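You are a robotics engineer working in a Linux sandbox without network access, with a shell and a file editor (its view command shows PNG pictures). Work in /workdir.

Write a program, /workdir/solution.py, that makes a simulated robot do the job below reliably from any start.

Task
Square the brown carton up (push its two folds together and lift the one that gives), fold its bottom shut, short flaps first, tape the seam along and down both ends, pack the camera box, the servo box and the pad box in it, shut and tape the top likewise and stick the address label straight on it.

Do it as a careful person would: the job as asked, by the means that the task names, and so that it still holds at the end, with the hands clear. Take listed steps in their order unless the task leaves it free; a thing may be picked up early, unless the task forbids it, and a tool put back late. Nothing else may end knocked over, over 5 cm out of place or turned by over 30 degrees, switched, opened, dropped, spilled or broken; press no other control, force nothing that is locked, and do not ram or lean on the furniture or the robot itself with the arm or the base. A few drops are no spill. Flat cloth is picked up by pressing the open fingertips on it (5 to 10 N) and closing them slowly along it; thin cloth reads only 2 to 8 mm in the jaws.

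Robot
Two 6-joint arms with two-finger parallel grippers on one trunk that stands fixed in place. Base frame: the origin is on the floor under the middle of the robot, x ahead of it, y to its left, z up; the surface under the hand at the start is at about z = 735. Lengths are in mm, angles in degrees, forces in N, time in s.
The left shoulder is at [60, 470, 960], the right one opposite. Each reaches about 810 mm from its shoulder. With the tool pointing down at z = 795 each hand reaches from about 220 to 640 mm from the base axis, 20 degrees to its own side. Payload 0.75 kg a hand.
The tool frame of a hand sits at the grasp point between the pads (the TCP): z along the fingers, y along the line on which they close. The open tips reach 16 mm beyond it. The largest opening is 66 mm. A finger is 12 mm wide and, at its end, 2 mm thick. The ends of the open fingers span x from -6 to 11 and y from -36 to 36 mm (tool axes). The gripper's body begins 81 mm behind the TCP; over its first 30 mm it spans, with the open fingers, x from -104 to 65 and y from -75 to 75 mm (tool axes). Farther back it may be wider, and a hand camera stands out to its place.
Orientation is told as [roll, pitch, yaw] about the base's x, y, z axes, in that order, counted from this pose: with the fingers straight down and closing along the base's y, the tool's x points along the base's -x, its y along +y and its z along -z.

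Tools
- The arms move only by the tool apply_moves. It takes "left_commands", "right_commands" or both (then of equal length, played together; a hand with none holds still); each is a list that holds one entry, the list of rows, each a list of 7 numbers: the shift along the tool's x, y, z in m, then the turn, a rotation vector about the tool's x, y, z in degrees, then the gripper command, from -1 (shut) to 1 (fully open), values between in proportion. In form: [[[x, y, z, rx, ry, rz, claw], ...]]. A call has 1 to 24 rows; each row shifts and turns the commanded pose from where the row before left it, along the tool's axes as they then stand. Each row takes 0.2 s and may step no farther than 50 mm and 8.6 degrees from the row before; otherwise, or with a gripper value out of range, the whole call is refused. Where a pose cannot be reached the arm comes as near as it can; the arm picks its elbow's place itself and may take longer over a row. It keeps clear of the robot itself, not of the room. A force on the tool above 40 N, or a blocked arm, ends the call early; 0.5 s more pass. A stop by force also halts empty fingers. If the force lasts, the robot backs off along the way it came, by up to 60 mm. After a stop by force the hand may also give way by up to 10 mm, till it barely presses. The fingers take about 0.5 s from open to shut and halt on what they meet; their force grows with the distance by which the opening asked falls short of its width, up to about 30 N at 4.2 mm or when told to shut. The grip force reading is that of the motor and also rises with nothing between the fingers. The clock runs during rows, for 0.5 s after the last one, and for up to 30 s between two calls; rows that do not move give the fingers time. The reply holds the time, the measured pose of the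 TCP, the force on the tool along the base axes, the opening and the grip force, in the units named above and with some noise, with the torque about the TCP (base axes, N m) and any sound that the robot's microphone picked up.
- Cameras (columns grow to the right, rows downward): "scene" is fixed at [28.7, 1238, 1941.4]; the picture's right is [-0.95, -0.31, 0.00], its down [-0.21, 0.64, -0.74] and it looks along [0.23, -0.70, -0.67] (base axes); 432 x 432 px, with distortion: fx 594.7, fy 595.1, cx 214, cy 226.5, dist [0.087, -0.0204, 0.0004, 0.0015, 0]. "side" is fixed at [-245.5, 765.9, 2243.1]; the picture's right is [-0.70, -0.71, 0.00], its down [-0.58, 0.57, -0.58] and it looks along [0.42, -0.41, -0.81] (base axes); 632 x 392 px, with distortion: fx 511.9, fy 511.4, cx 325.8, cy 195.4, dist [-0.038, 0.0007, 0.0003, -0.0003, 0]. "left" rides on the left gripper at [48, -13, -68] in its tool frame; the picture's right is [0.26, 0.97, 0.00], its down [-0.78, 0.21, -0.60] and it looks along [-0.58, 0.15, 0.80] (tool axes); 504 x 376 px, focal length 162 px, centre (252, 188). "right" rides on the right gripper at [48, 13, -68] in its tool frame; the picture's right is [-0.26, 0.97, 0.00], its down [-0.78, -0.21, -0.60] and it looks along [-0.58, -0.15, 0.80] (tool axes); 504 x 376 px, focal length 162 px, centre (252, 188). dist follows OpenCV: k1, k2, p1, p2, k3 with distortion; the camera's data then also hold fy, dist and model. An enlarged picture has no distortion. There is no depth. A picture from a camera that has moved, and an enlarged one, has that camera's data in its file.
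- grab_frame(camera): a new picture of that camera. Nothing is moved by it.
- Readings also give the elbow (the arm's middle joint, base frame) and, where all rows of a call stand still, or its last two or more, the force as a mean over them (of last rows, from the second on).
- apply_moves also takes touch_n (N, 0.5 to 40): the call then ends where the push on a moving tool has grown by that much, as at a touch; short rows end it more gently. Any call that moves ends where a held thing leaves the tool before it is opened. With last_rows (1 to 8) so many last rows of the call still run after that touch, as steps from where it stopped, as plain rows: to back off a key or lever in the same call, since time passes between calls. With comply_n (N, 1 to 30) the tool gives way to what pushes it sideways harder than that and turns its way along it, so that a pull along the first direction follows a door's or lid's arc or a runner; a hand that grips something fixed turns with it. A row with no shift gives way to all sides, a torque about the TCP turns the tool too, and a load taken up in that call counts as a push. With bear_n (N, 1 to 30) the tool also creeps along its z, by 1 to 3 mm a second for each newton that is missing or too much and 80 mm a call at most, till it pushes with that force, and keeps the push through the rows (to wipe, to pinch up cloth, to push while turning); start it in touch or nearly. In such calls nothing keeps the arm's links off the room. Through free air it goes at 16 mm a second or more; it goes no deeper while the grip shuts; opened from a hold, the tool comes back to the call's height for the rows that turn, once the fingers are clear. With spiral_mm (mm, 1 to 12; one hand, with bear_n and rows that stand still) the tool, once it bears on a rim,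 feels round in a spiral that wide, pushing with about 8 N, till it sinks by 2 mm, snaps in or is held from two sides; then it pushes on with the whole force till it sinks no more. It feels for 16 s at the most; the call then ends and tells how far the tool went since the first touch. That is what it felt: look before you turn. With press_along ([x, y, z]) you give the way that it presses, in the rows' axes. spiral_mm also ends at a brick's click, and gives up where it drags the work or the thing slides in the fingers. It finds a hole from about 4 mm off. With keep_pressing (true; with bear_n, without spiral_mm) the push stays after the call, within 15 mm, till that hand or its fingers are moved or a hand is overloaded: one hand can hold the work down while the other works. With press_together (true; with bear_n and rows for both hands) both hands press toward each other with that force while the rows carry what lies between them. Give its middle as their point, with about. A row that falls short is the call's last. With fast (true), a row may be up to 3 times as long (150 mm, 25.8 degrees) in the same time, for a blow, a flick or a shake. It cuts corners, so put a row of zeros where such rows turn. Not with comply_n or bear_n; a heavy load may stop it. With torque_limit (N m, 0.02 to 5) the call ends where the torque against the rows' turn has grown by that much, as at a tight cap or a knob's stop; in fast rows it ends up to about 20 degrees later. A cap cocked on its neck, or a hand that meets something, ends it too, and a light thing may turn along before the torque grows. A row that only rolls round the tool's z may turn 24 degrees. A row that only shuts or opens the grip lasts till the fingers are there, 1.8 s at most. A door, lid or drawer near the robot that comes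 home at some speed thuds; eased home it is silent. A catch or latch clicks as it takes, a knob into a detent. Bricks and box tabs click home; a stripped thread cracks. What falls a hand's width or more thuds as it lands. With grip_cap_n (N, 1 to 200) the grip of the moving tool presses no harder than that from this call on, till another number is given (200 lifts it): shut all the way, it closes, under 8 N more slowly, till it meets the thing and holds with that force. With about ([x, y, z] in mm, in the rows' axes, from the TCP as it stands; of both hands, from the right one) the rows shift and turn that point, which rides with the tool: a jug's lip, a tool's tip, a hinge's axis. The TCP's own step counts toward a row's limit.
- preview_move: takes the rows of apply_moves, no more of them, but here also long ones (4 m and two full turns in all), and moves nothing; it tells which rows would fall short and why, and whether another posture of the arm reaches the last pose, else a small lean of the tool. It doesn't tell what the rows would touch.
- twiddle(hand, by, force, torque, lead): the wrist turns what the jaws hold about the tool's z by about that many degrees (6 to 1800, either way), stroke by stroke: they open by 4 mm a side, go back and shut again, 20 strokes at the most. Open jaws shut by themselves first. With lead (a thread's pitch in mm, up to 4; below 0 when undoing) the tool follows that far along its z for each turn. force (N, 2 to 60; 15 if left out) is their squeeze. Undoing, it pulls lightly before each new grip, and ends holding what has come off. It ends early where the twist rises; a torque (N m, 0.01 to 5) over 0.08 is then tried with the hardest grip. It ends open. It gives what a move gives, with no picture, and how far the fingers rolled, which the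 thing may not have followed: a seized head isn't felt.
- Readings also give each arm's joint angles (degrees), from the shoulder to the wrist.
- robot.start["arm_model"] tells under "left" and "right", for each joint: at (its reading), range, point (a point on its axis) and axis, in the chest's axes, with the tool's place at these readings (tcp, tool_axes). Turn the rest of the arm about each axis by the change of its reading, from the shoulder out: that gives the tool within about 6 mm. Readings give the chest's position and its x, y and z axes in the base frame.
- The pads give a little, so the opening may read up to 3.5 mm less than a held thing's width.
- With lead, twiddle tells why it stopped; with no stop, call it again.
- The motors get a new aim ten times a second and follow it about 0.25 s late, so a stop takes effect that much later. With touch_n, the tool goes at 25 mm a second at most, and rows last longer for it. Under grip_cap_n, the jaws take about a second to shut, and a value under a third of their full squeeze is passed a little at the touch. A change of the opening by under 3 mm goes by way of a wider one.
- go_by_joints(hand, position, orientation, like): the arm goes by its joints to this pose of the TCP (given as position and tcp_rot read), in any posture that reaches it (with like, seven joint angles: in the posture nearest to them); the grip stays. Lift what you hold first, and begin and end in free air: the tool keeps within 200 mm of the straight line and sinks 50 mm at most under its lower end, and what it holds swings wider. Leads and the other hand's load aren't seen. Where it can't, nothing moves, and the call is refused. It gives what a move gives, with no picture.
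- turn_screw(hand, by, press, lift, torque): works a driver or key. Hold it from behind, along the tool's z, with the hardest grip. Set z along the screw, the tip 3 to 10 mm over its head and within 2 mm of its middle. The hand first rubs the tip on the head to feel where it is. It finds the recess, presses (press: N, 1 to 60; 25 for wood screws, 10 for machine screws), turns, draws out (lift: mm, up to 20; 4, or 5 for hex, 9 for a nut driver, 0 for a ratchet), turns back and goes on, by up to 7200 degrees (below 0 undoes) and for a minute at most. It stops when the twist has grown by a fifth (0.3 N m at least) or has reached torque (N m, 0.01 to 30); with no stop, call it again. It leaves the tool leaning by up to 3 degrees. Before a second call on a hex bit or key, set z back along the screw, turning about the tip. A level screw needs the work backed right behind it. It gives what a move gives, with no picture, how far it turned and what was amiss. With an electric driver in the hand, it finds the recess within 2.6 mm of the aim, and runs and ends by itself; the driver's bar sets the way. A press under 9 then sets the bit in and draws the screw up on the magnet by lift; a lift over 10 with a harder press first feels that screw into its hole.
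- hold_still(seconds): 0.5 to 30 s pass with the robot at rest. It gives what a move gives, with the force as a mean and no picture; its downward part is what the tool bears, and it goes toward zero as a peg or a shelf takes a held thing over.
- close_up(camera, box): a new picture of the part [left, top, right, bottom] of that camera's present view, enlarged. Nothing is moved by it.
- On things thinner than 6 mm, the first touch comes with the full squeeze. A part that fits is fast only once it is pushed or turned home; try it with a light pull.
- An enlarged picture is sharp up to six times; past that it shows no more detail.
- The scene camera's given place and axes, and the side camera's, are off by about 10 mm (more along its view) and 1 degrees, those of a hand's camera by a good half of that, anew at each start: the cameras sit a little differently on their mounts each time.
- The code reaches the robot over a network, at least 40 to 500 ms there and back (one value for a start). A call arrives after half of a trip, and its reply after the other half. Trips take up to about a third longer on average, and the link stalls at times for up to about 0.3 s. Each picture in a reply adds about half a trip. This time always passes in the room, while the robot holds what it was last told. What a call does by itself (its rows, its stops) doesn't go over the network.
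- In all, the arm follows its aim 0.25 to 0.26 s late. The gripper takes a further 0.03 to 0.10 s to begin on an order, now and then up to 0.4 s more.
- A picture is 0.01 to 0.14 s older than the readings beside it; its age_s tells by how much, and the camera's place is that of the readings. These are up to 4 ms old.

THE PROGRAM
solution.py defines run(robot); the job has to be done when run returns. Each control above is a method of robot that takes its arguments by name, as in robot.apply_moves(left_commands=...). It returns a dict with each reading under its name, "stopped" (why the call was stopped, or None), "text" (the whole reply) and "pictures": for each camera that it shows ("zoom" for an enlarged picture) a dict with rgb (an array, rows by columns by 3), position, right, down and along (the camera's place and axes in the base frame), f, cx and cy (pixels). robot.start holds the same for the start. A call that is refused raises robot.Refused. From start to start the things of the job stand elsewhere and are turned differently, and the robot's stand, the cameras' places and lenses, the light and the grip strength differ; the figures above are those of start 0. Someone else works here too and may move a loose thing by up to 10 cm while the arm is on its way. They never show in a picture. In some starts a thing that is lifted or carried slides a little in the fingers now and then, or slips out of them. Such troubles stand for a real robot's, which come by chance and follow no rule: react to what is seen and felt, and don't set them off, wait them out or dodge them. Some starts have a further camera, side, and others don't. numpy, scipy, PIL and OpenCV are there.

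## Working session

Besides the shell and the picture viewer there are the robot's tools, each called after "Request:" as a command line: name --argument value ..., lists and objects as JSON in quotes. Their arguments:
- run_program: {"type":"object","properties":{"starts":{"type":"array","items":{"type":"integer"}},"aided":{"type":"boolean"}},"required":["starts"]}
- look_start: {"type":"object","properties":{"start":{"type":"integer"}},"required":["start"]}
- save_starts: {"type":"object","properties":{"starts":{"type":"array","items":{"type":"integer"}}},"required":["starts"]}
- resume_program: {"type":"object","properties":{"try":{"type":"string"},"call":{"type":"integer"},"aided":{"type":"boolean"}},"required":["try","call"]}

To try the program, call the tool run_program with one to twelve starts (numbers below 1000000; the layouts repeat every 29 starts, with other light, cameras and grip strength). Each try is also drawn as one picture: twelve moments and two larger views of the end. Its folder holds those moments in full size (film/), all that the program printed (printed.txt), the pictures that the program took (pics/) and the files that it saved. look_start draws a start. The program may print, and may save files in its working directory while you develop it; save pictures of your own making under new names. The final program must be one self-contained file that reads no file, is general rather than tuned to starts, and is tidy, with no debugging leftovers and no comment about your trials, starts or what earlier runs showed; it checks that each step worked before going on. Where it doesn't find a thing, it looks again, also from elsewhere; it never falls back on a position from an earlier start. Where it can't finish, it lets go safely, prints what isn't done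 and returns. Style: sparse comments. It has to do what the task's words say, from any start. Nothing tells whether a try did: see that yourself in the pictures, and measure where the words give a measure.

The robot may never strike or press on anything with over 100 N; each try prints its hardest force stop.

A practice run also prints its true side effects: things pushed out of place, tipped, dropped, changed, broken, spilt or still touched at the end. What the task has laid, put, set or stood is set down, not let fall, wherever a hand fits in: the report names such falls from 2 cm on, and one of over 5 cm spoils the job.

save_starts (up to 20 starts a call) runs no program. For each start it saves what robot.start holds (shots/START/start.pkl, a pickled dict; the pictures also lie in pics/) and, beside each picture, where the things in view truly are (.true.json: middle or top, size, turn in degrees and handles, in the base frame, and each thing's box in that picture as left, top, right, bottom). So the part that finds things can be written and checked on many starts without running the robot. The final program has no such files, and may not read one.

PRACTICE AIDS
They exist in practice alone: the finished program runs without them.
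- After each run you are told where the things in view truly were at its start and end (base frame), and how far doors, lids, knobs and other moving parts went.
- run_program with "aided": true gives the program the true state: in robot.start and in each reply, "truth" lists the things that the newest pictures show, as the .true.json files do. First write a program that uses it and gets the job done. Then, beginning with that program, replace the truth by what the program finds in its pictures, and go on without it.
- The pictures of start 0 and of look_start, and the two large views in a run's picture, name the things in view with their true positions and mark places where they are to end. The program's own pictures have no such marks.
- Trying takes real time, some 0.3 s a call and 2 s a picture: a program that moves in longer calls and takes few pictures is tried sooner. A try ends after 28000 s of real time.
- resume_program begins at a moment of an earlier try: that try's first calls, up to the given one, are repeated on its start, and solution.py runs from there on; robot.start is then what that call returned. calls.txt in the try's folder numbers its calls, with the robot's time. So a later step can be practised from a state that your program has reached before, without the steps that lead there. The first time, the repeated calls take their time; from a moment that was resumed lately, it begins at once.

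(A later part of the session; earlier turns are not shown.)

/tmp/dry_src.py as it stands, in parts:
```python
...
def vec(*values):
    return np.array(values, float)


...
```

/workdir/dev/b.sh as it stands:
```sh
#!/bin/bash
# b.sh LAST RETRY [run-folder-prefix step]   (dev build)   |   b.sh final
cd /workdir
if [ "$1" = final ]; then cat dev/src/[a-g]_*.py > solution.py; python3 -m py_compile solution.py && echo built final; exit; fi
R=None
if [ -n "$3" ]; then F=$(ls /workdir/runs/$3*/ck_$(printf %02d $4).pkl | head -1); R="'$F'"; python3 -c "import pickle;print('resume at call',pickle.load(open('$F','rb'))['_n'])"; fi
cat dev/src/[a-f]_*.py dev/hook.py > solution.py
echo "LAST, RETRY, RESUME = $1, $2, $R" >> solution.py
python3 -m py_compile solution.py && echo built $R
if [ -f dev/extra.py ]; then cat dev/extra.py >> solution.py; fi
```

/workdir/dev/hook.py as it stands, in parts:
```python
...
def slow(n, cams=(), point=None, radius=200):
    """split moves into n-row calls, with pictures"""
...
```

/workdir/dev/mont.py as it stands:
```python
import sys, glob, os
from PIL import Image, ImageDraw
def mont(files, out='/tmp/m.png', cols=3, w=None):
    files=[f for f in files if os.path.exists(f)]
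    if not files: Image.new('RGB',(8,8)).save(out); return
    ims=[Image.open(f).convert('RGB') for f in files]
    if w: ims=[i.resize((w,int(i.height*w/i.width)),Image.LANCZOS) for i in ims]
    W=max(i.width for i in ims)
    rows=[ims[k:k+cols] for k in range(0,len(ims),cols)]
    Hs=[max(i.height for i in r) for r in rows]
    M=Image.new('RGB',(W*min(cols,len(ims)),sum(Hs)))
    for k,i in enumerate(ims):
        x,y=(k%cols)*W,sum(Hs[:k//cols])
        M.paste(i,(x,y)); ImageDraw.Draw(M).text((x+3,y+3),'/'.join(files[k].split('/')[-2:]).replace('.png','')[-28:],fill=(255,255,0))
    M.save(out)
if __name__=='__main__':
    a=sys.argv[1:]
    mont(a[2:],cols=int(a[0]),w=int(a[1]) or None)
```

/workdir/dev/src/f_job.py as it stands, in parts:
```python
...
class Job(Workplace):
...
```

```bash
cd /workdir && W=230 dev/L 093_start12 2 4 a | grep -v "^     fit" | head -120; ls runs/093_start12
```

```text
## 093_start12/log.txt
===== 2 lay the carton ready, call 80, 78s, cpu 6
   plan_flat  (370 135 -90.0)
   plan_box pad box (310 437 137.5)
   plan_box camera box (566 299 6.4)
  . 81 86s a  l [ 340  340 1020] e[ 2.  -3.5  6.7] r1.0 F[ 4 -3  1] o26.0   
  . 82 88s g  l [519 299 846] e[-0.5 -0.2  0.4] r0.3 F[-5  1  0] o26.0   
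   find camera box (525 301 7.3) TRUE [515.0, 306.0, 752.0] -172.0 tilt 0
  . 86 89s a  l [519 299 794] e[-0.1  1.3 -0.1] r0.2 F[ 1 -2  2] o26.0   
  . 87 91s a  l [519 299 785] e[-0.5  1.6 -1.8] r0.1 F[-2  0  9] o26.0   
  . 88 92s a  l [559 299 785] e[-1.1 -0.4 -2.2] r0.4 F[-7  2  5] o26.0   
  . 89 94s a  l [559 299 856] e[0.4 0.8 1.3] r0.1 F[-1  0 -3] o26.0   
  . 90 96s a  l [559 299 856] e[1.  0.6 3.3] r0.2 F[ 2  0 -2] o65.8   
   find camera box (565 299 8.6) TRUE [554.0, 305.0, 752.0] -170.0 tilt 0
   plan_box camera box (565 299 8.6)
   plan_box servo box (451 376 98.8)
  . 94 98s a  l [559 299 856] e[1.4 0.8 4.4] r0.3 F[-2  0 -2] o26.2   
  . 95 100s g  l [315 278 852] e[1.7 0.1 0. ] r0.1 F[ 4 -3 -2] o26.2   
   find servo box (322 281 98.4) TRUE [312.0, 285.0, 755.0] 100.0 tilt 0
  . 99 101s a  l [315 278 800] e[0.4 0.8 1.7] r0.1 F[ 1 -1  2] o26.2   
  . 100 103s a  l [315 278 791] e[-0.4  1.2 -0.5] r0.2 F[0 2 8] o26.2   
  . 101 106s a  l [445 372 791] e[-1.7 -0.3 -1.2] r0.7 F[-4 -1  6] o26.0   
  . 102 108s a  l [445 372 862] e[-0.8  2.3 -0.3] r0.2 F[-2  0 -3] o25.9   
  . 103 110s a  l [445 372 862] e[0.2 2.2 1.4] r0.2 F[ 1  0 -3] o66.0   
   find servo box (449 376 120.9) TRUE [437.0, 380.0, 755.0] 122.0 tilt 0
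   plan_box servo box (449 376 120.9)
  . 107 112s a  l [445 372 862] e[0.8 2.5 2.2] r0.2 F[ 1  0 -2] o0.0   
  . 108 114s g  l [312 154 831] e[-2.4  3.2 -2.3] r0.7 F[-2  2  2] o0.0   
  . 109 115s a  r [ 340 -340 1020] e[-2.1 -1.5  0.1] r0.3 F[1 1 0] o0.0   
  . 110 117s g  r [397 -81 835] e[-0.8 -0.  -0.2] r0.2 F[-3 -4  1] o0.0   
   find carton (332 97 -70.0) TRUE [326.0, 100.0, 737.0] -69.0 tilt 0 lW=2
  . 114 119s a  l [312 154 773] e[-0.7 -0.9  1.3] r0.4 F[ 2 -1  2] o0.0 r [397 -81 777] e[-1.   2.1 -0.4] r0.7 F[0 1 1] o0.0   
  . 115 120s a  l [312 154 760] e[-1.2  0.7 -0.5] r0.3 F[ 1  0 10] o0.0 r [397 -81 764] e[-1.5  0.9 -0.4] r0.4 F[-2 -3 18] o0.0   
  . 116 122s a  l [370 195 760] e[-0.8 -1.2 -1.2] r0.4 F[-3  0  4] o0.0 r [370 -55 764] e[ 2.2 -3.8  0.2] r0.4 F[-2 -6 11] o0.0   
  . 117 124s a  l [370 195 841] e[0.4 0.9 0.2] r0.5 F[-1  0 -3] o0.0 r [370 -55 845] e[-1.4  1.1  1.5] r0.4 F[-1 -1 -2] o0.0   
  . 118 126s g  l [ 330  320 1040] e[0.1 0.3 0.4] r0.6 F[ 5 -1  2] o0.0   
  . 119 128s a  l [ 330  320 1040] e[-1.5 -0.4  1. ] r0.5 F[3 0 0] o65.8   
  . 120 130s g  r [ 330 -320 1040] e[0.2 0.5 0.4] r0.2 F[6 1 1] o0.0   
  . 121 132s a  r [ 330 -320 1040] e[-0.5 -0.1  0.4] r0.3 F[3 0 0] o66.2   
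   find carton (371 129 -89.4) TRUE [363.0, 133.0, 737.0] -88.0 tilt 0 lW=2
   plan_flat  (371 129 -89.4)
   plan_box pad box (310 437 137.5)
   plan_box servo box (449 376 120.9)
   plan_box camera box (565 299 8.6)
===== 3 square the carton, call 124, 132s, cpu 9
   plan_flat  (371 129 -89.4)
   plan_box pad box (310 437 137.5)
   plan_box servo box (449 376 120.9)
   plan_box camera box (565 299 8.6)
  . 125 136s a  l [ 330  320 1040] e[-2.2  0.   0.9] r0.5 F[3 1 0] o0.1   
  . 126 137s g  l [373 264 806] e[0.9 0.1 1.2] r0.2 F[-3  2  1] o0.1   
  . 127 139s a  r [ 330 -320 1040] e[-1.4 -0.   0.4] r0.4 F[2 0 0] o0.0   
  . 128 141s g  r [ 374 -162  808] e[ 0.  -0.4  0.5] r0.4 F[-4 -2  0] o0.0   
   find carton (372 129 -89.2) TRUE [363.0, 133.0, 737.0] -88.0 tilt 0 lW=2
  . 132 143s a  l [373 264 761] e[ 0.5 -1.6  0.8] r0.6 F[ 1 -1  2] o0.1 r [ 374 -162  763] e[-0.2  2.1  1.5] r0.3 F[-2 -2  2] o0.0   
  . 133 148s a  l [373 239 751] e[ 2.7  7.4 -0.6] r0.8 F[-6 13  7] o0.1 r [ 374 -122  806] e[  5.3 -10.9  -3.9] r1.1 F[  0 -10  -2] o0.0   
  . 138 152s a  l [373 253 778] e[-0.5  1.7 -0.4] r0.4 F[ 2  0 -5] o0.1 r [373   9 891] e[ 4.2 -0.3  7.6] r1.0 F[-2 -5  5] o0.0   
  . 140 160s a  l [373 263 756] e[-0.1 -0.1 -0.1] r0.3 F[ 3 -2 -3] o0.1 r [ 374 -111  827] e[ 0.2 -0.1  0.7] r0.3 F[1 0 2] o0.0   
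  . 141 161s a  l [373 264 806] e[ 0.6 -0.6  0.5] r0.1 F[-1  0 -3] o0.1 r [ 374 -161  827] e[-0.7  1.   0.2] r0.4 F[ 4  3 -3] o0.0   
  . 142 163s g  l [ 330  320 1040] e[0.4 0.3 0.4] r0.3 F[4 0 0] o0.1   
  . 143 164s a  l [ 330  320 1040] e[-0.8  0.5  0.5] r0.2 F[ 2  0 -1] o65.6   
  . 144 166s g  r [ 330 -320 1040] e[0.3 0.2 0.1] r0.4 F[4 2 0] o0.0   
  . 145 168s a  r [ 330 -320 1040] e[-1.   0.1  1. ] r0.6 F[4 0 0] o66.1   
   lying (371 139 -89.6) 35.1 TRUE [363.0, 142.0, 737.0] -89.0 tilt 0 lW=35
  . 150 171s a  l [ 330  320 1040] e[-1.6  0.2  0.8] r0.2 F[3 0 0] o0.0   
  . 151 172s g  l [373 278 801] e[-0.6  0.4  0.7] r0.5 F[ 1 -1  1] o0.0   
  . 152 174s a  r [ 330 -320 1040] e[-1.7 -0.2  0.8] r0.7 F[2 1 0] o23.9   
  . 153 176s g  r [ 376 -126  855] e[ 0.3 -0.2  0.5] r0.5 F[-3 -3  2] o23.9   
   come_to (371 139 -89.6) [371.  139.1 -89.7] [0.4, 0.3, 0.75, 0.84]
  . 158 178s a  l [373 278 759] e[-3.3  0.  -1.7] r0.5 F[-2  1  1] o0.0 r [ 376 -126  835] e[-0.3  1.2  0.9] r0.5 F[-2 -2  3] o23.9   
  . 159 182s a  l [373 265 754] e[ 1.1  7.6 -5.7] r5.5 F[1 3 0] o0.0 r [375  28 895] e[  5.4 -52.3 -16.3] r9.0 F[2 0 2] o23.5  STOP stopped in row 19 (right hand): the force on the tool passed its limit at 40 N (the readings are f
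   TROUBLE stopped in row 19 (right hand): the force on the tool passed its limit at 40 N (the readings are from after the stop); the commanded pose is now the measured one ['square:1558', 'bend_past_square:1537', 'go:727']
  . 160 184s a  l [374 288 813] e[ 3.6 -2.5  7.2] r1.2 F[ 5  0 -4] o0.0   
  . 161 185s g  l [ 330  320 1040] e[ 0.1  0.7 -0.2] r0.3 F[ 1  0 -3] o0.0   
  . 162 187s a  l [ 330  320 1040] e[0.5 1.5 1.6] r0.2 F[ 1  0 -2] o65.8   
  . 163 189s a  r [380 -44 939] e[-0.3 -1.2  9. ] r0.4 F[ 3  3 -2] o24.3   
  . 164 190s g  r [ 330 -320 1040] e[ 0.5  0.  -0.4] r0.4 F[5 0 0] o24.3   
  . 165 192s a  r [ 330 -320 1040] e[-1.2 -1.6 -0.4] r0.5 F[4 0 0] o66.0   
   lying (360 212 -82.6) 31.4 TRUE [344.0, 244.0, 759.0] -81.0 tilt 12 lW=35
  . 170 195s a  l [ 330  320 1040] e[0.7 1.6 3.2] r0.3 F[ 3  0 -1] o0.1   
  . 171 197s g  l [345 350 801] e[0.6 0.1 0.8] r0.5 F[2 1 2] o0.1   
  . 172 198s a  r [ 330 -320 1040] e[-2.1 -1.  -0.4] r0.4 F[2 0 0] o24.2   
  . 173 200s g  r [394 -54 845] e[ 0.  -0.1  0.5] r0.5 F[-3 -3  2] o24.2   
  . 178 203s g  l [ 330  320 1040] e[-0.  -0.2  0.5] r0.2 F[-1 -1 -3] o0.1   
  . 179 204s a  l [ 330  320 1040] e[-0.1 -0.   2.8] r0.3 F[ 0 -1 -1] o65.7   
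  . 180 207s g  r [ 330 -320 1040] e[-0.2  0.1  0.6] r0.2 F[4 0 0] o24.2   
  . 181 208s a  r [ 330 -320 1040] e[-1.3 -0.8  0.3] r0.3 F[ 3  0 -1] o65.6   
   lying (355 235 -81.9) 25.5 TRUE [343.0, 243.0, 759.0] -80.0 tilt 12 lW=34
   TROUBLE in come_to_carton the carton has been moved
   TROUBLE the carton has been moved ['square:1558', 'bend_past_square:1533', 'g:2066']
  . 186 211s a  l [ 329  339 1101] e[0.1 0.8 0.2] r0.2 F[ 0  0 -3] o65.7   
  . 187 212s g  l [ 330  320 1040] e[ 0.3 -0.1  2.2] r0.6 F[1 1 2] o65.7   
  . 188 214s a  r [ 329 -339 1101] e[ 0.5 -1.  -1.1] r0.5 F[ 1  1 -2] o65.6   
  . 189 215s g  r [ 330 -320 1040] e[0.3 0.  1.9] r0.6 F[ 1 -1  3] o65.6   
   lying (354 235 -81.8) 25.6 TRUE [343.0, 243.0, 759.0] -80.0 tilt 12 lW=34
  . 194 217s a  l [ 330  320 1040] e[-0.  -0.9 -0.7] r0.4 F[-1  0  0] o0.2   
  . 195 219s g  l [337 373 801] e[0.  0.3 0.7] r0.3 F[1 1 2] o0.2   
  . 196 221s a  r [ 330 -320 1040] e[-1.1  1.7 -0.4] r0.4 F[-1  0  1] o24.0   
  . 197 223s g  r [391 -31 829] e[-0.4  0.2 -0.2] r0.4 F[-3 -3  2] o24.0   
   come_to (354 235 -81.8) [358.6 232.2 -82.7] [0.0, 0.09, 0.34, 0.26]
  . 202 225s a  l [337 373 759] e[-1.7 -1.  -0.3] r0.2 F[-2  0  2] o0.2 r [391 -31 809] e[-0.5  0.   1.5] r0.1 F[-3 -2  2] o24.0   
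  . 203 230s a  l [338 360 754] e[6.9 4.6 7.5] r1.5 F[-6  6 24] o0.2 r [369 125 895] e[ 6.9 -2.8  0.6] r1.1 F[ -3 -10  15] o29.6   
  . 204 234s a  l [362 194 917] e[ 0.5 -0.2  0.8] r0.5 F[1 1 2] o0.2   
  . 205 236s a  l [362 194 907] e[ -2.6   1.9 -11.6] r1.6 F[0 0 2] o0.2   
  . 206 238s a  r [369 125 895] e[ -3.8  -2.8 -34.5] r3.2 F[ 0 -1 -3] o24.5   
  . 207 239s a  r [369 125 895] e[ -3.   -2.  -30.4] r2.7 F[ 1  2 -3] o65.5   
  . 208 241s a  r [376  76 946] e[ 0.4  0.6 -0.1] r0.2 F[ 5  7 -2] o65.5   
  . 209 245s a  l [348 292 865] e[-0.8  0.7 -3.1] r0.8 F[1 0 2] o0.2   
  . 211 257s a  l [359 214 917] e[-0.7  0.7  0.7] r0.2 F[-4  1 -2] o0.2   
  . 212 258s a  l [359 214 975] e[-1.4  0.1 -1. ] r0.3 F[ 0  1 -3] o0.2   
  . 213 259s g  l [ 330  320 1040] e[ 0.2 -0.4  0.6] r0.2 F[4 0 1] o0.2   
  . 214 261s a  l [ 330  320 1040] e[-0.9  0.   1.4] r0.4 F[ 3  0 -1] o65.4   
  . 215 263s g  r [ 330 -320 1040] e[0.4 0.6 0.4] r0.3 F[3 0 0] o65.5   
  . 220 266s g  l [ 300  440 1020] e[0.1 0.1 0.4] r0.2 F[4 0 1] o65.4   
  . 221 268s g  r [ 300 -440 1020] e[0.  0.6 0.1] r0.2 F[4 0 3] o65.5   
   TROUBLE in locate_lying the carton is not as it should be
   TROUBLE the carton is not as it should be ['square:1558', 'bend_past_square:1548', 'g:2066']
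  . 226 270s a  l [ 294  440 1089] e[-0.4 -0.2  0.5] r0.2 F[ 0  0 -2] o65.4   
  . 227 272s g  l [ 330  320 1040] e[0.2 0.4 1.3] r0.4 F[1 0 2] o65.4   
  . 228 274s a  r [ 294 -440 1089] e[-0.1 -0.7 -0.2] r0.5 F[ 0  0 -2] o65.5   
calls.txt
ck_01.pkl
ck_02.pkl
ck_03.pkl
film
film.png
log.txt
pics
printed.txt
solution.py
v0076_cal.jpg
v0080_camera_box.jpg
v0080_label.jpg
v0080_pad_box.jpg
v0080_servo_box.jpg
v0080_tape_gun.jpg
v0085_camera_box.jpg
v0093_camera_box.jpg
v0098_servo_box.jpg
v0106_servo_box.jpg
v0113_carton.jpg
v0124_carton.jpg
v0131_carton.jpg
v0149_lying.jpg
v0157_come.jpg
v0169_lying.jpg
v0185_lying.jpg
v0193_lying.jpg
v0201_come.jpg
v0225_locate_lying_failed.jpg
```

```bash
cd /workdir && grep -n "159 " runs/093_start12/calls.txt | cut -c1-600 | head; grep "  . 159 " runs/093_start12/log.txt; ls runs/093_start12/film runs/093_start12/pics | head -80; for s in 6 8 10 9 5; do echo "## $s"; W=200 dev/L 093_start$s 3 3 a | grep -A12 "come_to" | grep -E "come_to|  \. " | head -6; done
```

```text
159:159 182.3 s apply_moves
  . 159 182s a  l [373 265 754] e[ 1.1  7.6 -5.7] r5.5 F[1 3 0] o0.0 r [375  28 895] e[  5.4 -52.3 -16.3] r9.0 F[2 0 2] o23.5  STOP stopped in row 19 (right hand): the force on the tool passed its limit at 40 N (the readings are from after the stop); the commanded pose is now the m 
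runs/093_start12/film:
00_0s.png
01_18s.png
02_37s.png
03_55s.png
04_72s.png
05_92s.png
06_119s.png
07_143s.png
08_171s.png
09_203s.png
10_245s.png
11_276s.png

runs/093_start12/pics:
000_left.json
000_left.png
000_right.json
000_right.png
000_scene.json
000_scene.png
000_side.json
000_side.png
003_left.json
003_left.png
004_right.json
004_right.png
005_zoom.json
005_zoom.png
006_zoom.json
006_zoom.png
007_left.json
007_left.png
008_right.json
008_right.png
009_zoom.json
009_zoom.png
010_zoom.json
010_zoom.png
013_left.json
013_left.png
015_left.json
015_left.png
017_left.json
017_left.png
020_left.json
020_left.png
022_left.json
022_left.png
024_left.json
024_left.png
028_left.json
028_left.png
030_left.json
030_left.png
033_left.json
033_left.png
039_left.json
039_left.png
041_left.json
041_left.png
043_left.json
043_left.png
048_right.json
048_right.png
051_right.json
051_right.png
053_right.json
053_right.png
055_right.json
055_right.png
058_right.json
058_right.png
061_right.json
061_right.png
067_right.json
067_right.png
070_right.json
070_right.png
072_right.json
## 6
   come_to (463 179 -88.5) [462.9 178.6 -88.6] [0.59, 0.27, 0.59, 0.55]
  . 174 279s a  l [462 318 759] e[ 1.8 -0.9  1.2] r0.3 F[-2  1  2] o0.0 r [469 -71 867] e[1.  1.2 2.3] r0.3 F[-2 -1  1] o24.0   
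  . 175 285s a  l [462 305 754] e[-2.6  5.3 -4.3] r0.7 F[ 0  3 -1] o0.0 r [466  68 895] e[ 3.5 -2.   1.2] r1.1 F[-4 -5 14] o25.9   
  . 176 290s a  l [467 137 917] e[-0.6  0.3 -0.4] r0.5 F[2 0 3] o0.0   
  . 177 292s a  l [467 137 907] e[ 0.2 -0.8 -0.6] r0.4 F[-2  3 16] o0.0   
  . 178 294s a  r [466  68 895] e[ 3.9 -1.7  1.6] r0.7 F[-3 -6  6] o24.8   
## 8
   come_to (454 182 -91.4) [454.4 184.4 -91.6] [0.52, 0.36, 0.52, 0.63]
  . 208 268s a  l [460 321 759] e[-0.2 -1.5  0.9] r0.4 F[-3  1  2] o0.1 r [447 -86 823] e[-0.1  1.4  0.2] r0.1 F[-3 -2  3] o24.2   
  . 209 274s a  l [460 308 754] e[-1.6  8.7 -4.5] r0.9 F[-1  5 -1] o0.1 r [451  71 895] e[ 5.1 -2.   0.5] r0.6 F[-4 -7 15] o25.6   
  . 210 278s a  l [456 141 917] e[-0.5  1.4  0.2] r0.1 F[1 0 2] o0.1   
  . 211 280s a  l [456 141 907] e[-0.4  0.9 -1.1] r0.3 F[-3  4 16] o0.1   
  . 212 282s a  r [451  71 895] e[ 5.6 -1.9  0.3] r0.5 F[ 0 -4  8] o25.2   
## 10
   come_to (419 199 -92.3) [416.5 200.5 -92.4] [0.5, 0.17, 0.72, 0.77]
  . 195 250s a  l [428 338 759] e[ 2.1 -1.5  1.1] r0.5 F[-2  0  2] o0.0 r [411 -67 833] e[-1.1  0.7 -0.1] r0.3 F[-3 -3  2] o23.9   
  . 196 255s a  l [427 325 754] e[-0.8  6.4 -3.4] r0.4 F[-3  5 -1] o0.0 r [417  88 895] e[ 2.8 -0.1 -0.7] r0.3 F[-3 -6 14] o25.6   
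  . 197 260s a  l [420 157 917] e[-0.4 -0.6  1. ] r0.3 F[1 0 2] o0.0   
  . 198 262s a  l [420 157 907] e[-0.8 -0.6 -2.6] r0.3 F[ 0  2 16] o0.0   
  . 199 263s a  r [417  88 895] e[ 3.2  0.4 -0.6] r0.3 F[ 0 -3  6] o24.3   
## 9
   come_to (448 211 -90.1) [446.2 216.  -90. ] [0.09, 0.39, 0.29, 0.7]
  . 238 268s a  l [451 350 759] e[ 1.2 -0.9  0.4] r0.2 F[-2  1  1] o0.0 r [447 -50 846] e[-1.1  1.4  0.6] r0.3 F[-4 -2  2] o24.2   
  . 239 273s a  l [451 337 754] e[ 0.4  5.4 -2.1] r0.5 F[-2  6  0] o0.0 r [448 100 895] e[3.5 1.  1. ] r0.9 F[-4 -7 15] o25.1   
  . 240 277s a  l [451 170 917] e[ 0.4 -0.4 -0.5] r0.4 F[1 0 2] o0.0   
  . 241 279s a  l [451 170 907] e[-0.2 -0.7 -1.2] r0.2 F[-2  3 20] o0.0   
  . 242 281s a  r [448 100 895] e[3.6 1.2 1.2] r0.6 F[ 0 -2  4] o24.3   
## 5
   come_to (371 141 -89.4) [372.1 143.2 -89.2] [0.52, 0.43, 0.68, 0.3]
  . 190 227s a  l [372 280 759] e[-2.1 -0.1 -0.2] r0.4 F[-1  0  2] o0.0 r [ 377 -125  832] e[-0.5  1.1 -0.2] r0.3 F[-3 -1  3] o24.3   
  . 191 232s a  l [372 267 754] e[-0.1  3.3 -2. ] r0.5 F[0 2 0] o0.0 r [375  30 895] e[ 0.3 -1.5 -2.8] r0.5 F[-4 -6 13] o26.9   
  . 192 237s a  l [374 100 917] e[ 1.  -1.1 -1.4] r0.3 F[1 0 2] o0.0   
  . 193 239s a  l [374 100 907] e[ 0.4 -0.5 -1.8] r0.2 F[-2  3 14] o0.0   
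  . 194 240s a  r [375  30 895] e[ 0.5 -0.7 -2.8] r0.5 F[-2 -5  7] o26.1   
```

View /workdir/runs/093_start12/film.png

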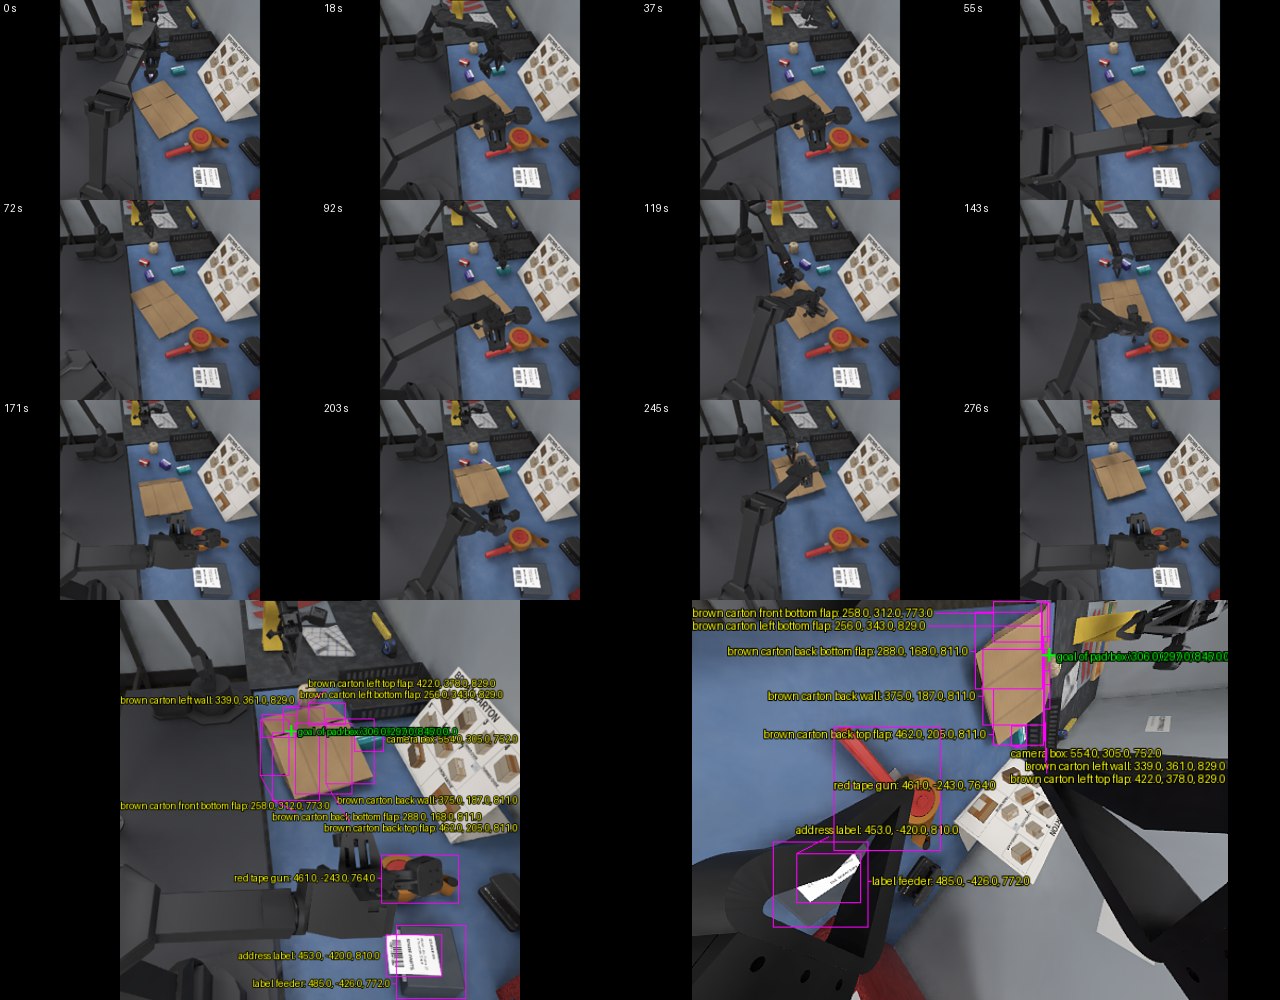

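```bash
cd /workdir && cat > dev/extra.py <<'E'
_bps = Job.bend_past_square
def bps(self):
    _c = self.come_to_carton
    def c(*a):
        _c(*a); slow(3, ('scene','side','right'), vec(371,139,800), 230)
    self.come_to_carton = c
    _go = self.go; n = [0]
    def go(*a, **k):
        n[0] += 1
        if n[0] > 2: raise KeyError('enough')
        return _go(*a, **k)
    self.go = go
    _bps(self)
Job.bend_past_square = bps
E
dev/b.sh 3 0 093_start12 3
```

```text
resume at call 124
built '/workdir/runs/093_start12/ck_03.pkl'
```

Request:
resume_program --try "093_start12" --call 124 --aided true

```text
start 12: the program ran to its end; ended at 192 s after 69 calls; force stops 0; side effects: carton back is still touched; carton left is still touched; picture: runs/094_start12/film.png
truly, at the start (base frame, mm): brown carton middle [326.0, 100.0, 737.0], turned -69.0 degrees; camera box middle [515.0, 306.0, 752.0], turned -172.0 degrees; brown carton inside top [284.0, 85.0, 813.0], turned -69.0 degrees; servo box middle [312.0, 285.0, 755.0], turned 100.0 degrees; pad box middle [298.0, 437.0, 751.0], turned -41.0 degrees; address label middle [453.0, -420.0, 810.0], turned -101.0 degrees; brown carton back bottom flap middle [297.0, -71.0, 746.0], turned to 0.0 degrees (shut 90.0, open 0.0); brown carton right bottom flap middle [313.0, -103.0, 739.0], turned to -0.0 degrees (shut 90.0, open 0.0); brown carton back wall middle [379.0, -39.0, 746.0], turned to 178.0 degrees (shut 90.0, open 0.0); brown carton right wall middle [392.0, -72.0, 739.0], turned to 2.0 degrees (shut 90.0, open 0.0); brown carton front bottom flap middle [243.0, 69.0, 737.0], turned to 0.0 degrees (shut 90.0, open 0.0); brown carton left bottom flap middle [234.0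, 103.0, 743.0], turned to 0.0 degrees (shut 90.0, open 0.0); ball of twine middle [385.0, 570.0, 770.0], turned -90.0 degrees; brown carton back top flap middle [462.0, -8.0, 746.0], turned to 0.0 degrees (shut 90.0, open 0.0); brown carton left wall middle [313.0, 133.0, 743.0], turned to 2.0 degrees (shut 90.0, open 0.0); brown carton left top flap middle [392.0, 164.0, 743.0], turned to 0.0 degrees (shut 90.0, open 0.0)
truly, at the end (base frame, mm): brown carton middle [366.0, 140.0, 739.0], turned -88.0 degrees; camera box middle [555.0, 305.0, 752.0], turned -170.0 degrees; brown carton inside top [322.0, 137.0, 815.0], turned -88.0 degrees; servo box middle [437.0, 381.0, 755.0], turned 122.0 degrees; pad box middle [298.0, 437.0, 751.0], turned -41.0 degrees; address label middle [453.0, -420.0, 810.0], turned -101.0 degrees; brown carton left wall middle [363.0, 250.0, 818.0], turned to 89.9 degrees (shut 90.0, open 0.0); brown carton right wall middle [370.0, 27.0, 814.0], turned to 89.9 degrees (shut 90.0, open 0.0); brown carton left top flap middle [448.0, 253.0, 818.0], turned to 0.0 degrees (shut 90.0, open 0.0); brown carton left bottom flap middle [278.0, 248.0, 818.0], turned to 0.0 degrees (shut 90.0, open 0.0); brown carton back wall middle [366.0, 137.0, 892.0], turned to 90.1 degrees (shut 90.0, open 0.0); brown carton right top flap middle [455.0, 29.0, 813.0], turned to -0.0 degrees (shut 90.0, open 0.0); brown carton right bottom flap middle [285.0, 24.0, 813.0], turned to 0.0 degrees (shut 90.0, open 0.0); brown carton back top flap middle [455.0, 140.0, 892.0], turned to 0.0 degrees (shut 90.0, open 0.0); brown carton back bottom flap middle [277.0, 134.0, 892.0], turned to 0.0 degrees (shut 90.0, open 0.0); brown carton front bottom flap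 middle [277.0, 137.0, 739.0], turned to 0.0 degrees (shut 90.0, open 0.0)
truly, parts that move: brown carton back bottom flap turns from 90 (shut) to 0 (open) degrees: 0 at the start, 0 to 0 on the way, 0 at the end; brown carton right bottom flap turns from 90 (shut) to 0 (open) degrees: -0 at the start, -0 to -0 on the way, 0 at the end; brown carton back wall turns from 90 (shut) to 0 (open) degrees: 178 at the start, 86 to 178 on the way, 90.1 at the end; brown carton right wall turns from 90 (shut) to 0 (open) degrees: 2 at the start, 2 to 94 on the way, 89.9 at the end; brown carton front bottom flap turns from 90 (shut) to 0 (open) degrees: 0 at the start, 0 to 0.1 on the way, 0 at the end; brown carton left bottom flap turns from 90 (shut) to 0 (open) degrees: 0 at the start, 0 to 0 on the way, 0 at the end; brown carton back top flap turns from 90 (shut) to 0 (open) degrees: 0 at the start, 0 to 0 on the way, 0 at the end; brown carton left wall turns from 90 (shut) to 0 (open) degrees: 2 at the start, 2 to 94 on the way, 89.9 at the end
```

```bash
cd /workdir && grep -E "^  \.|TRUE" runs/094_start12/log.txt | cut -c1-210 | tail -32; python3 dev/mont.py 2 1000 runs/094_start12/s0*.jpg
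```

```text
  . 132 141s a  l [373 264 761] e[ 2.3 -0.9  1.7] r0.6 F[0 0 2] o0.0 r [ 374 -162  763] e[-0.7  2.1  0.9] r0.5 F[-3 -2  2] o0.0   
  . 133 146s a  l [373 239 751] e[ 1.7  7.6 -1.1] r0.5 F[-5 14  9] o0.0 r [ 374 -122  806] e[  4.9 -10.7  -3.8] r1.1 F[  1 -10  -2] o0.0   
  . 138 150s a  l [373 253 778] e[-0.6  1.6 -1.3] r0.5 F[ 4  0 -3] o0.0 r [373   9 891] e[4.6 0.3 7.5] r1.2 F[-1 -6  7] o0.0   
  . 140 158s a  l [373 263 756] e[-1.4  0.4 -0.9] r0.3 F[ 3 -2 -3] o0.0 r [ 374 -111  827] e[ 0.9 -0.7  0.5] r0.2 F[1 0 2] o0.0   
  . 141 160s a  l [373 264 806] e[ 0.3 -0.5  0.3] r0.1 F[-2  0 -3] o0.0 r [ 374 -161  827] e[-0.1  0.5 -0.5] r0.2 F[ 4  3 -3] o0.0   
  . 142 161s g  l [ 330  320 1040] e[0.3 0.1 0.5] r0.2 F[ 5 -1  0] o0.0   
  . 143 163s a  l [ 330  320 1040] e[-0.9  0.   1. ] r0.4 F[4 1 0] o65.9   
  . 144 165s g  r [ 330 -320 1040] e[ 0.4 -0.1  0.3] r0.3 F[5 0 1] o0.0   
  . 145 167s a  r [ 330 -320 1040] e[-0.6  0.2  0.5] r0.5 F[ 5 -1  0] o65.7   
   lying (373 129 -89.5) 37.5 TRUE [365.0, 133.0, 737.0] -88.0 tilt 0 lW=37
  . 150 169s a  l [ 330  320 1040] e[-1.6  0.   0.9] r0.4 F[3 1 0] o0.0   
  . 151 171s g  l [374 268 801] e[0.5 0.2 0.9] r0.3 F[-4  2  2] o0.0   
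  . 152 172s a  r [ 330 -320 1040] e[-1.4 -0.1  0.4] r0.5 F[ 2  0 -1] o23.7   
  . 153 174s g  r [ 378 -134  862] e[-0.1  0.4  0.9] r0.3 F[-3 -2  2] o23.7   
  . 158 176s a  l [374 268 759] e[ 0.9 -0.8 -0.5] r0.4 F[-3  1  2] o0.0 r [ 378 -134  842] e[-0.1  1.2  0.8] r0.2 F[-3 -2  2] o23.7   
       TRUE [365.0, 133.0, 737.0] -88.0 tilt 0 lW=37
  . 162 178s a  l [374 260 751] e[-0.4  0.8 -0.1] r0.6 F[-3  2  2] o0.0 r [ 378 -113  834] e[-0.2  0.6 -0.1] r0.3 F[-4 -2  2] o23.7   
       TRUE [365.0, 133.0, 737.0] -88.0 tilt 0 lW=37
  . 166 179s a  l [374 251 751] e[-0.3  0.2  0.3] r0.5 F[ 0 -1  2] o0.0 r [377 -88 834] e[-1.5 -0.9 -0.6] r0.2 F[-1  0 -3] o23.8   
       TRUE [365.0, 136.0, 737.0] -89.0 tilt 0 lW=40
  . 170 181s a  l [374 252 751] e[-0.9  1.8 -0.1] r0.3 F[1 1 2] o0.0 r [377 -76 852] e[-1.7 -0.1 -3.6] r0.5 F[ 0 -2 -2] o24.6   
       TRUE [365.0, 137.0, 738.0] -89.0 tilt 0 lW=47
  . 174 183s a  l [374 252 752] e[-1.1  4.3 -1.5] r0.5 F[1 3 2] o0.0 r [377 -60 867] e[-1.  -1.1 -5.1] r0.6 F[ 0 -5 -2] o26.4   
       TRUE [365.0, 139.0, 738.0] -88.0 tilt 1 lW=53
  . 178 186s a  l [374 253 752] e[-1.3  5.1 -1.9] r0.4 F[1 6 0] o0.0 r [377 -41 880] e[-0.9 -3.  -7.6] r1.1 F[ 0 -6 -1] o27.2   
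       TRUE [365.0, 139.0, 738.0] -89.0 tilt 0 lW=63
  . 182 187s a  l [374 254 753] e[-0.9  5.2 -2.7] r0.6 F[1 5 0] o0.0 r [377 -20 888] e[-0.  -2.9 -5.7] r0.4 F[ -6 -10  13] o27.9   
       TRUE [365.0, 140.0, 738.0] -88.0 tilt 1 lW=73
  . 186 190s a  l [374 255 754] e[-0.1  4.6 -3. ] r0.6 F[2 4 0] o0.0 r [377   3 894] e[ 2.  -2.  -7.5] r0.7 F[ -5 -10  16] o37.9   
       TRUE [366.0, 140.0, 738.0] -88.0 tilt 1 lW=80
  . 190 191s a  l [374 256 754] e[-0.3  4.8 -3.2] r0.7 F[ 1  2 -1] o0.0 r [377  18 895] e[ 3.1 -2.3 -1.2] r0.4 F[ 0 -1 13] o26.1   
       TRUE [366.0, 140.0, 739.0] -88.0 tilt 1 lW=90
```

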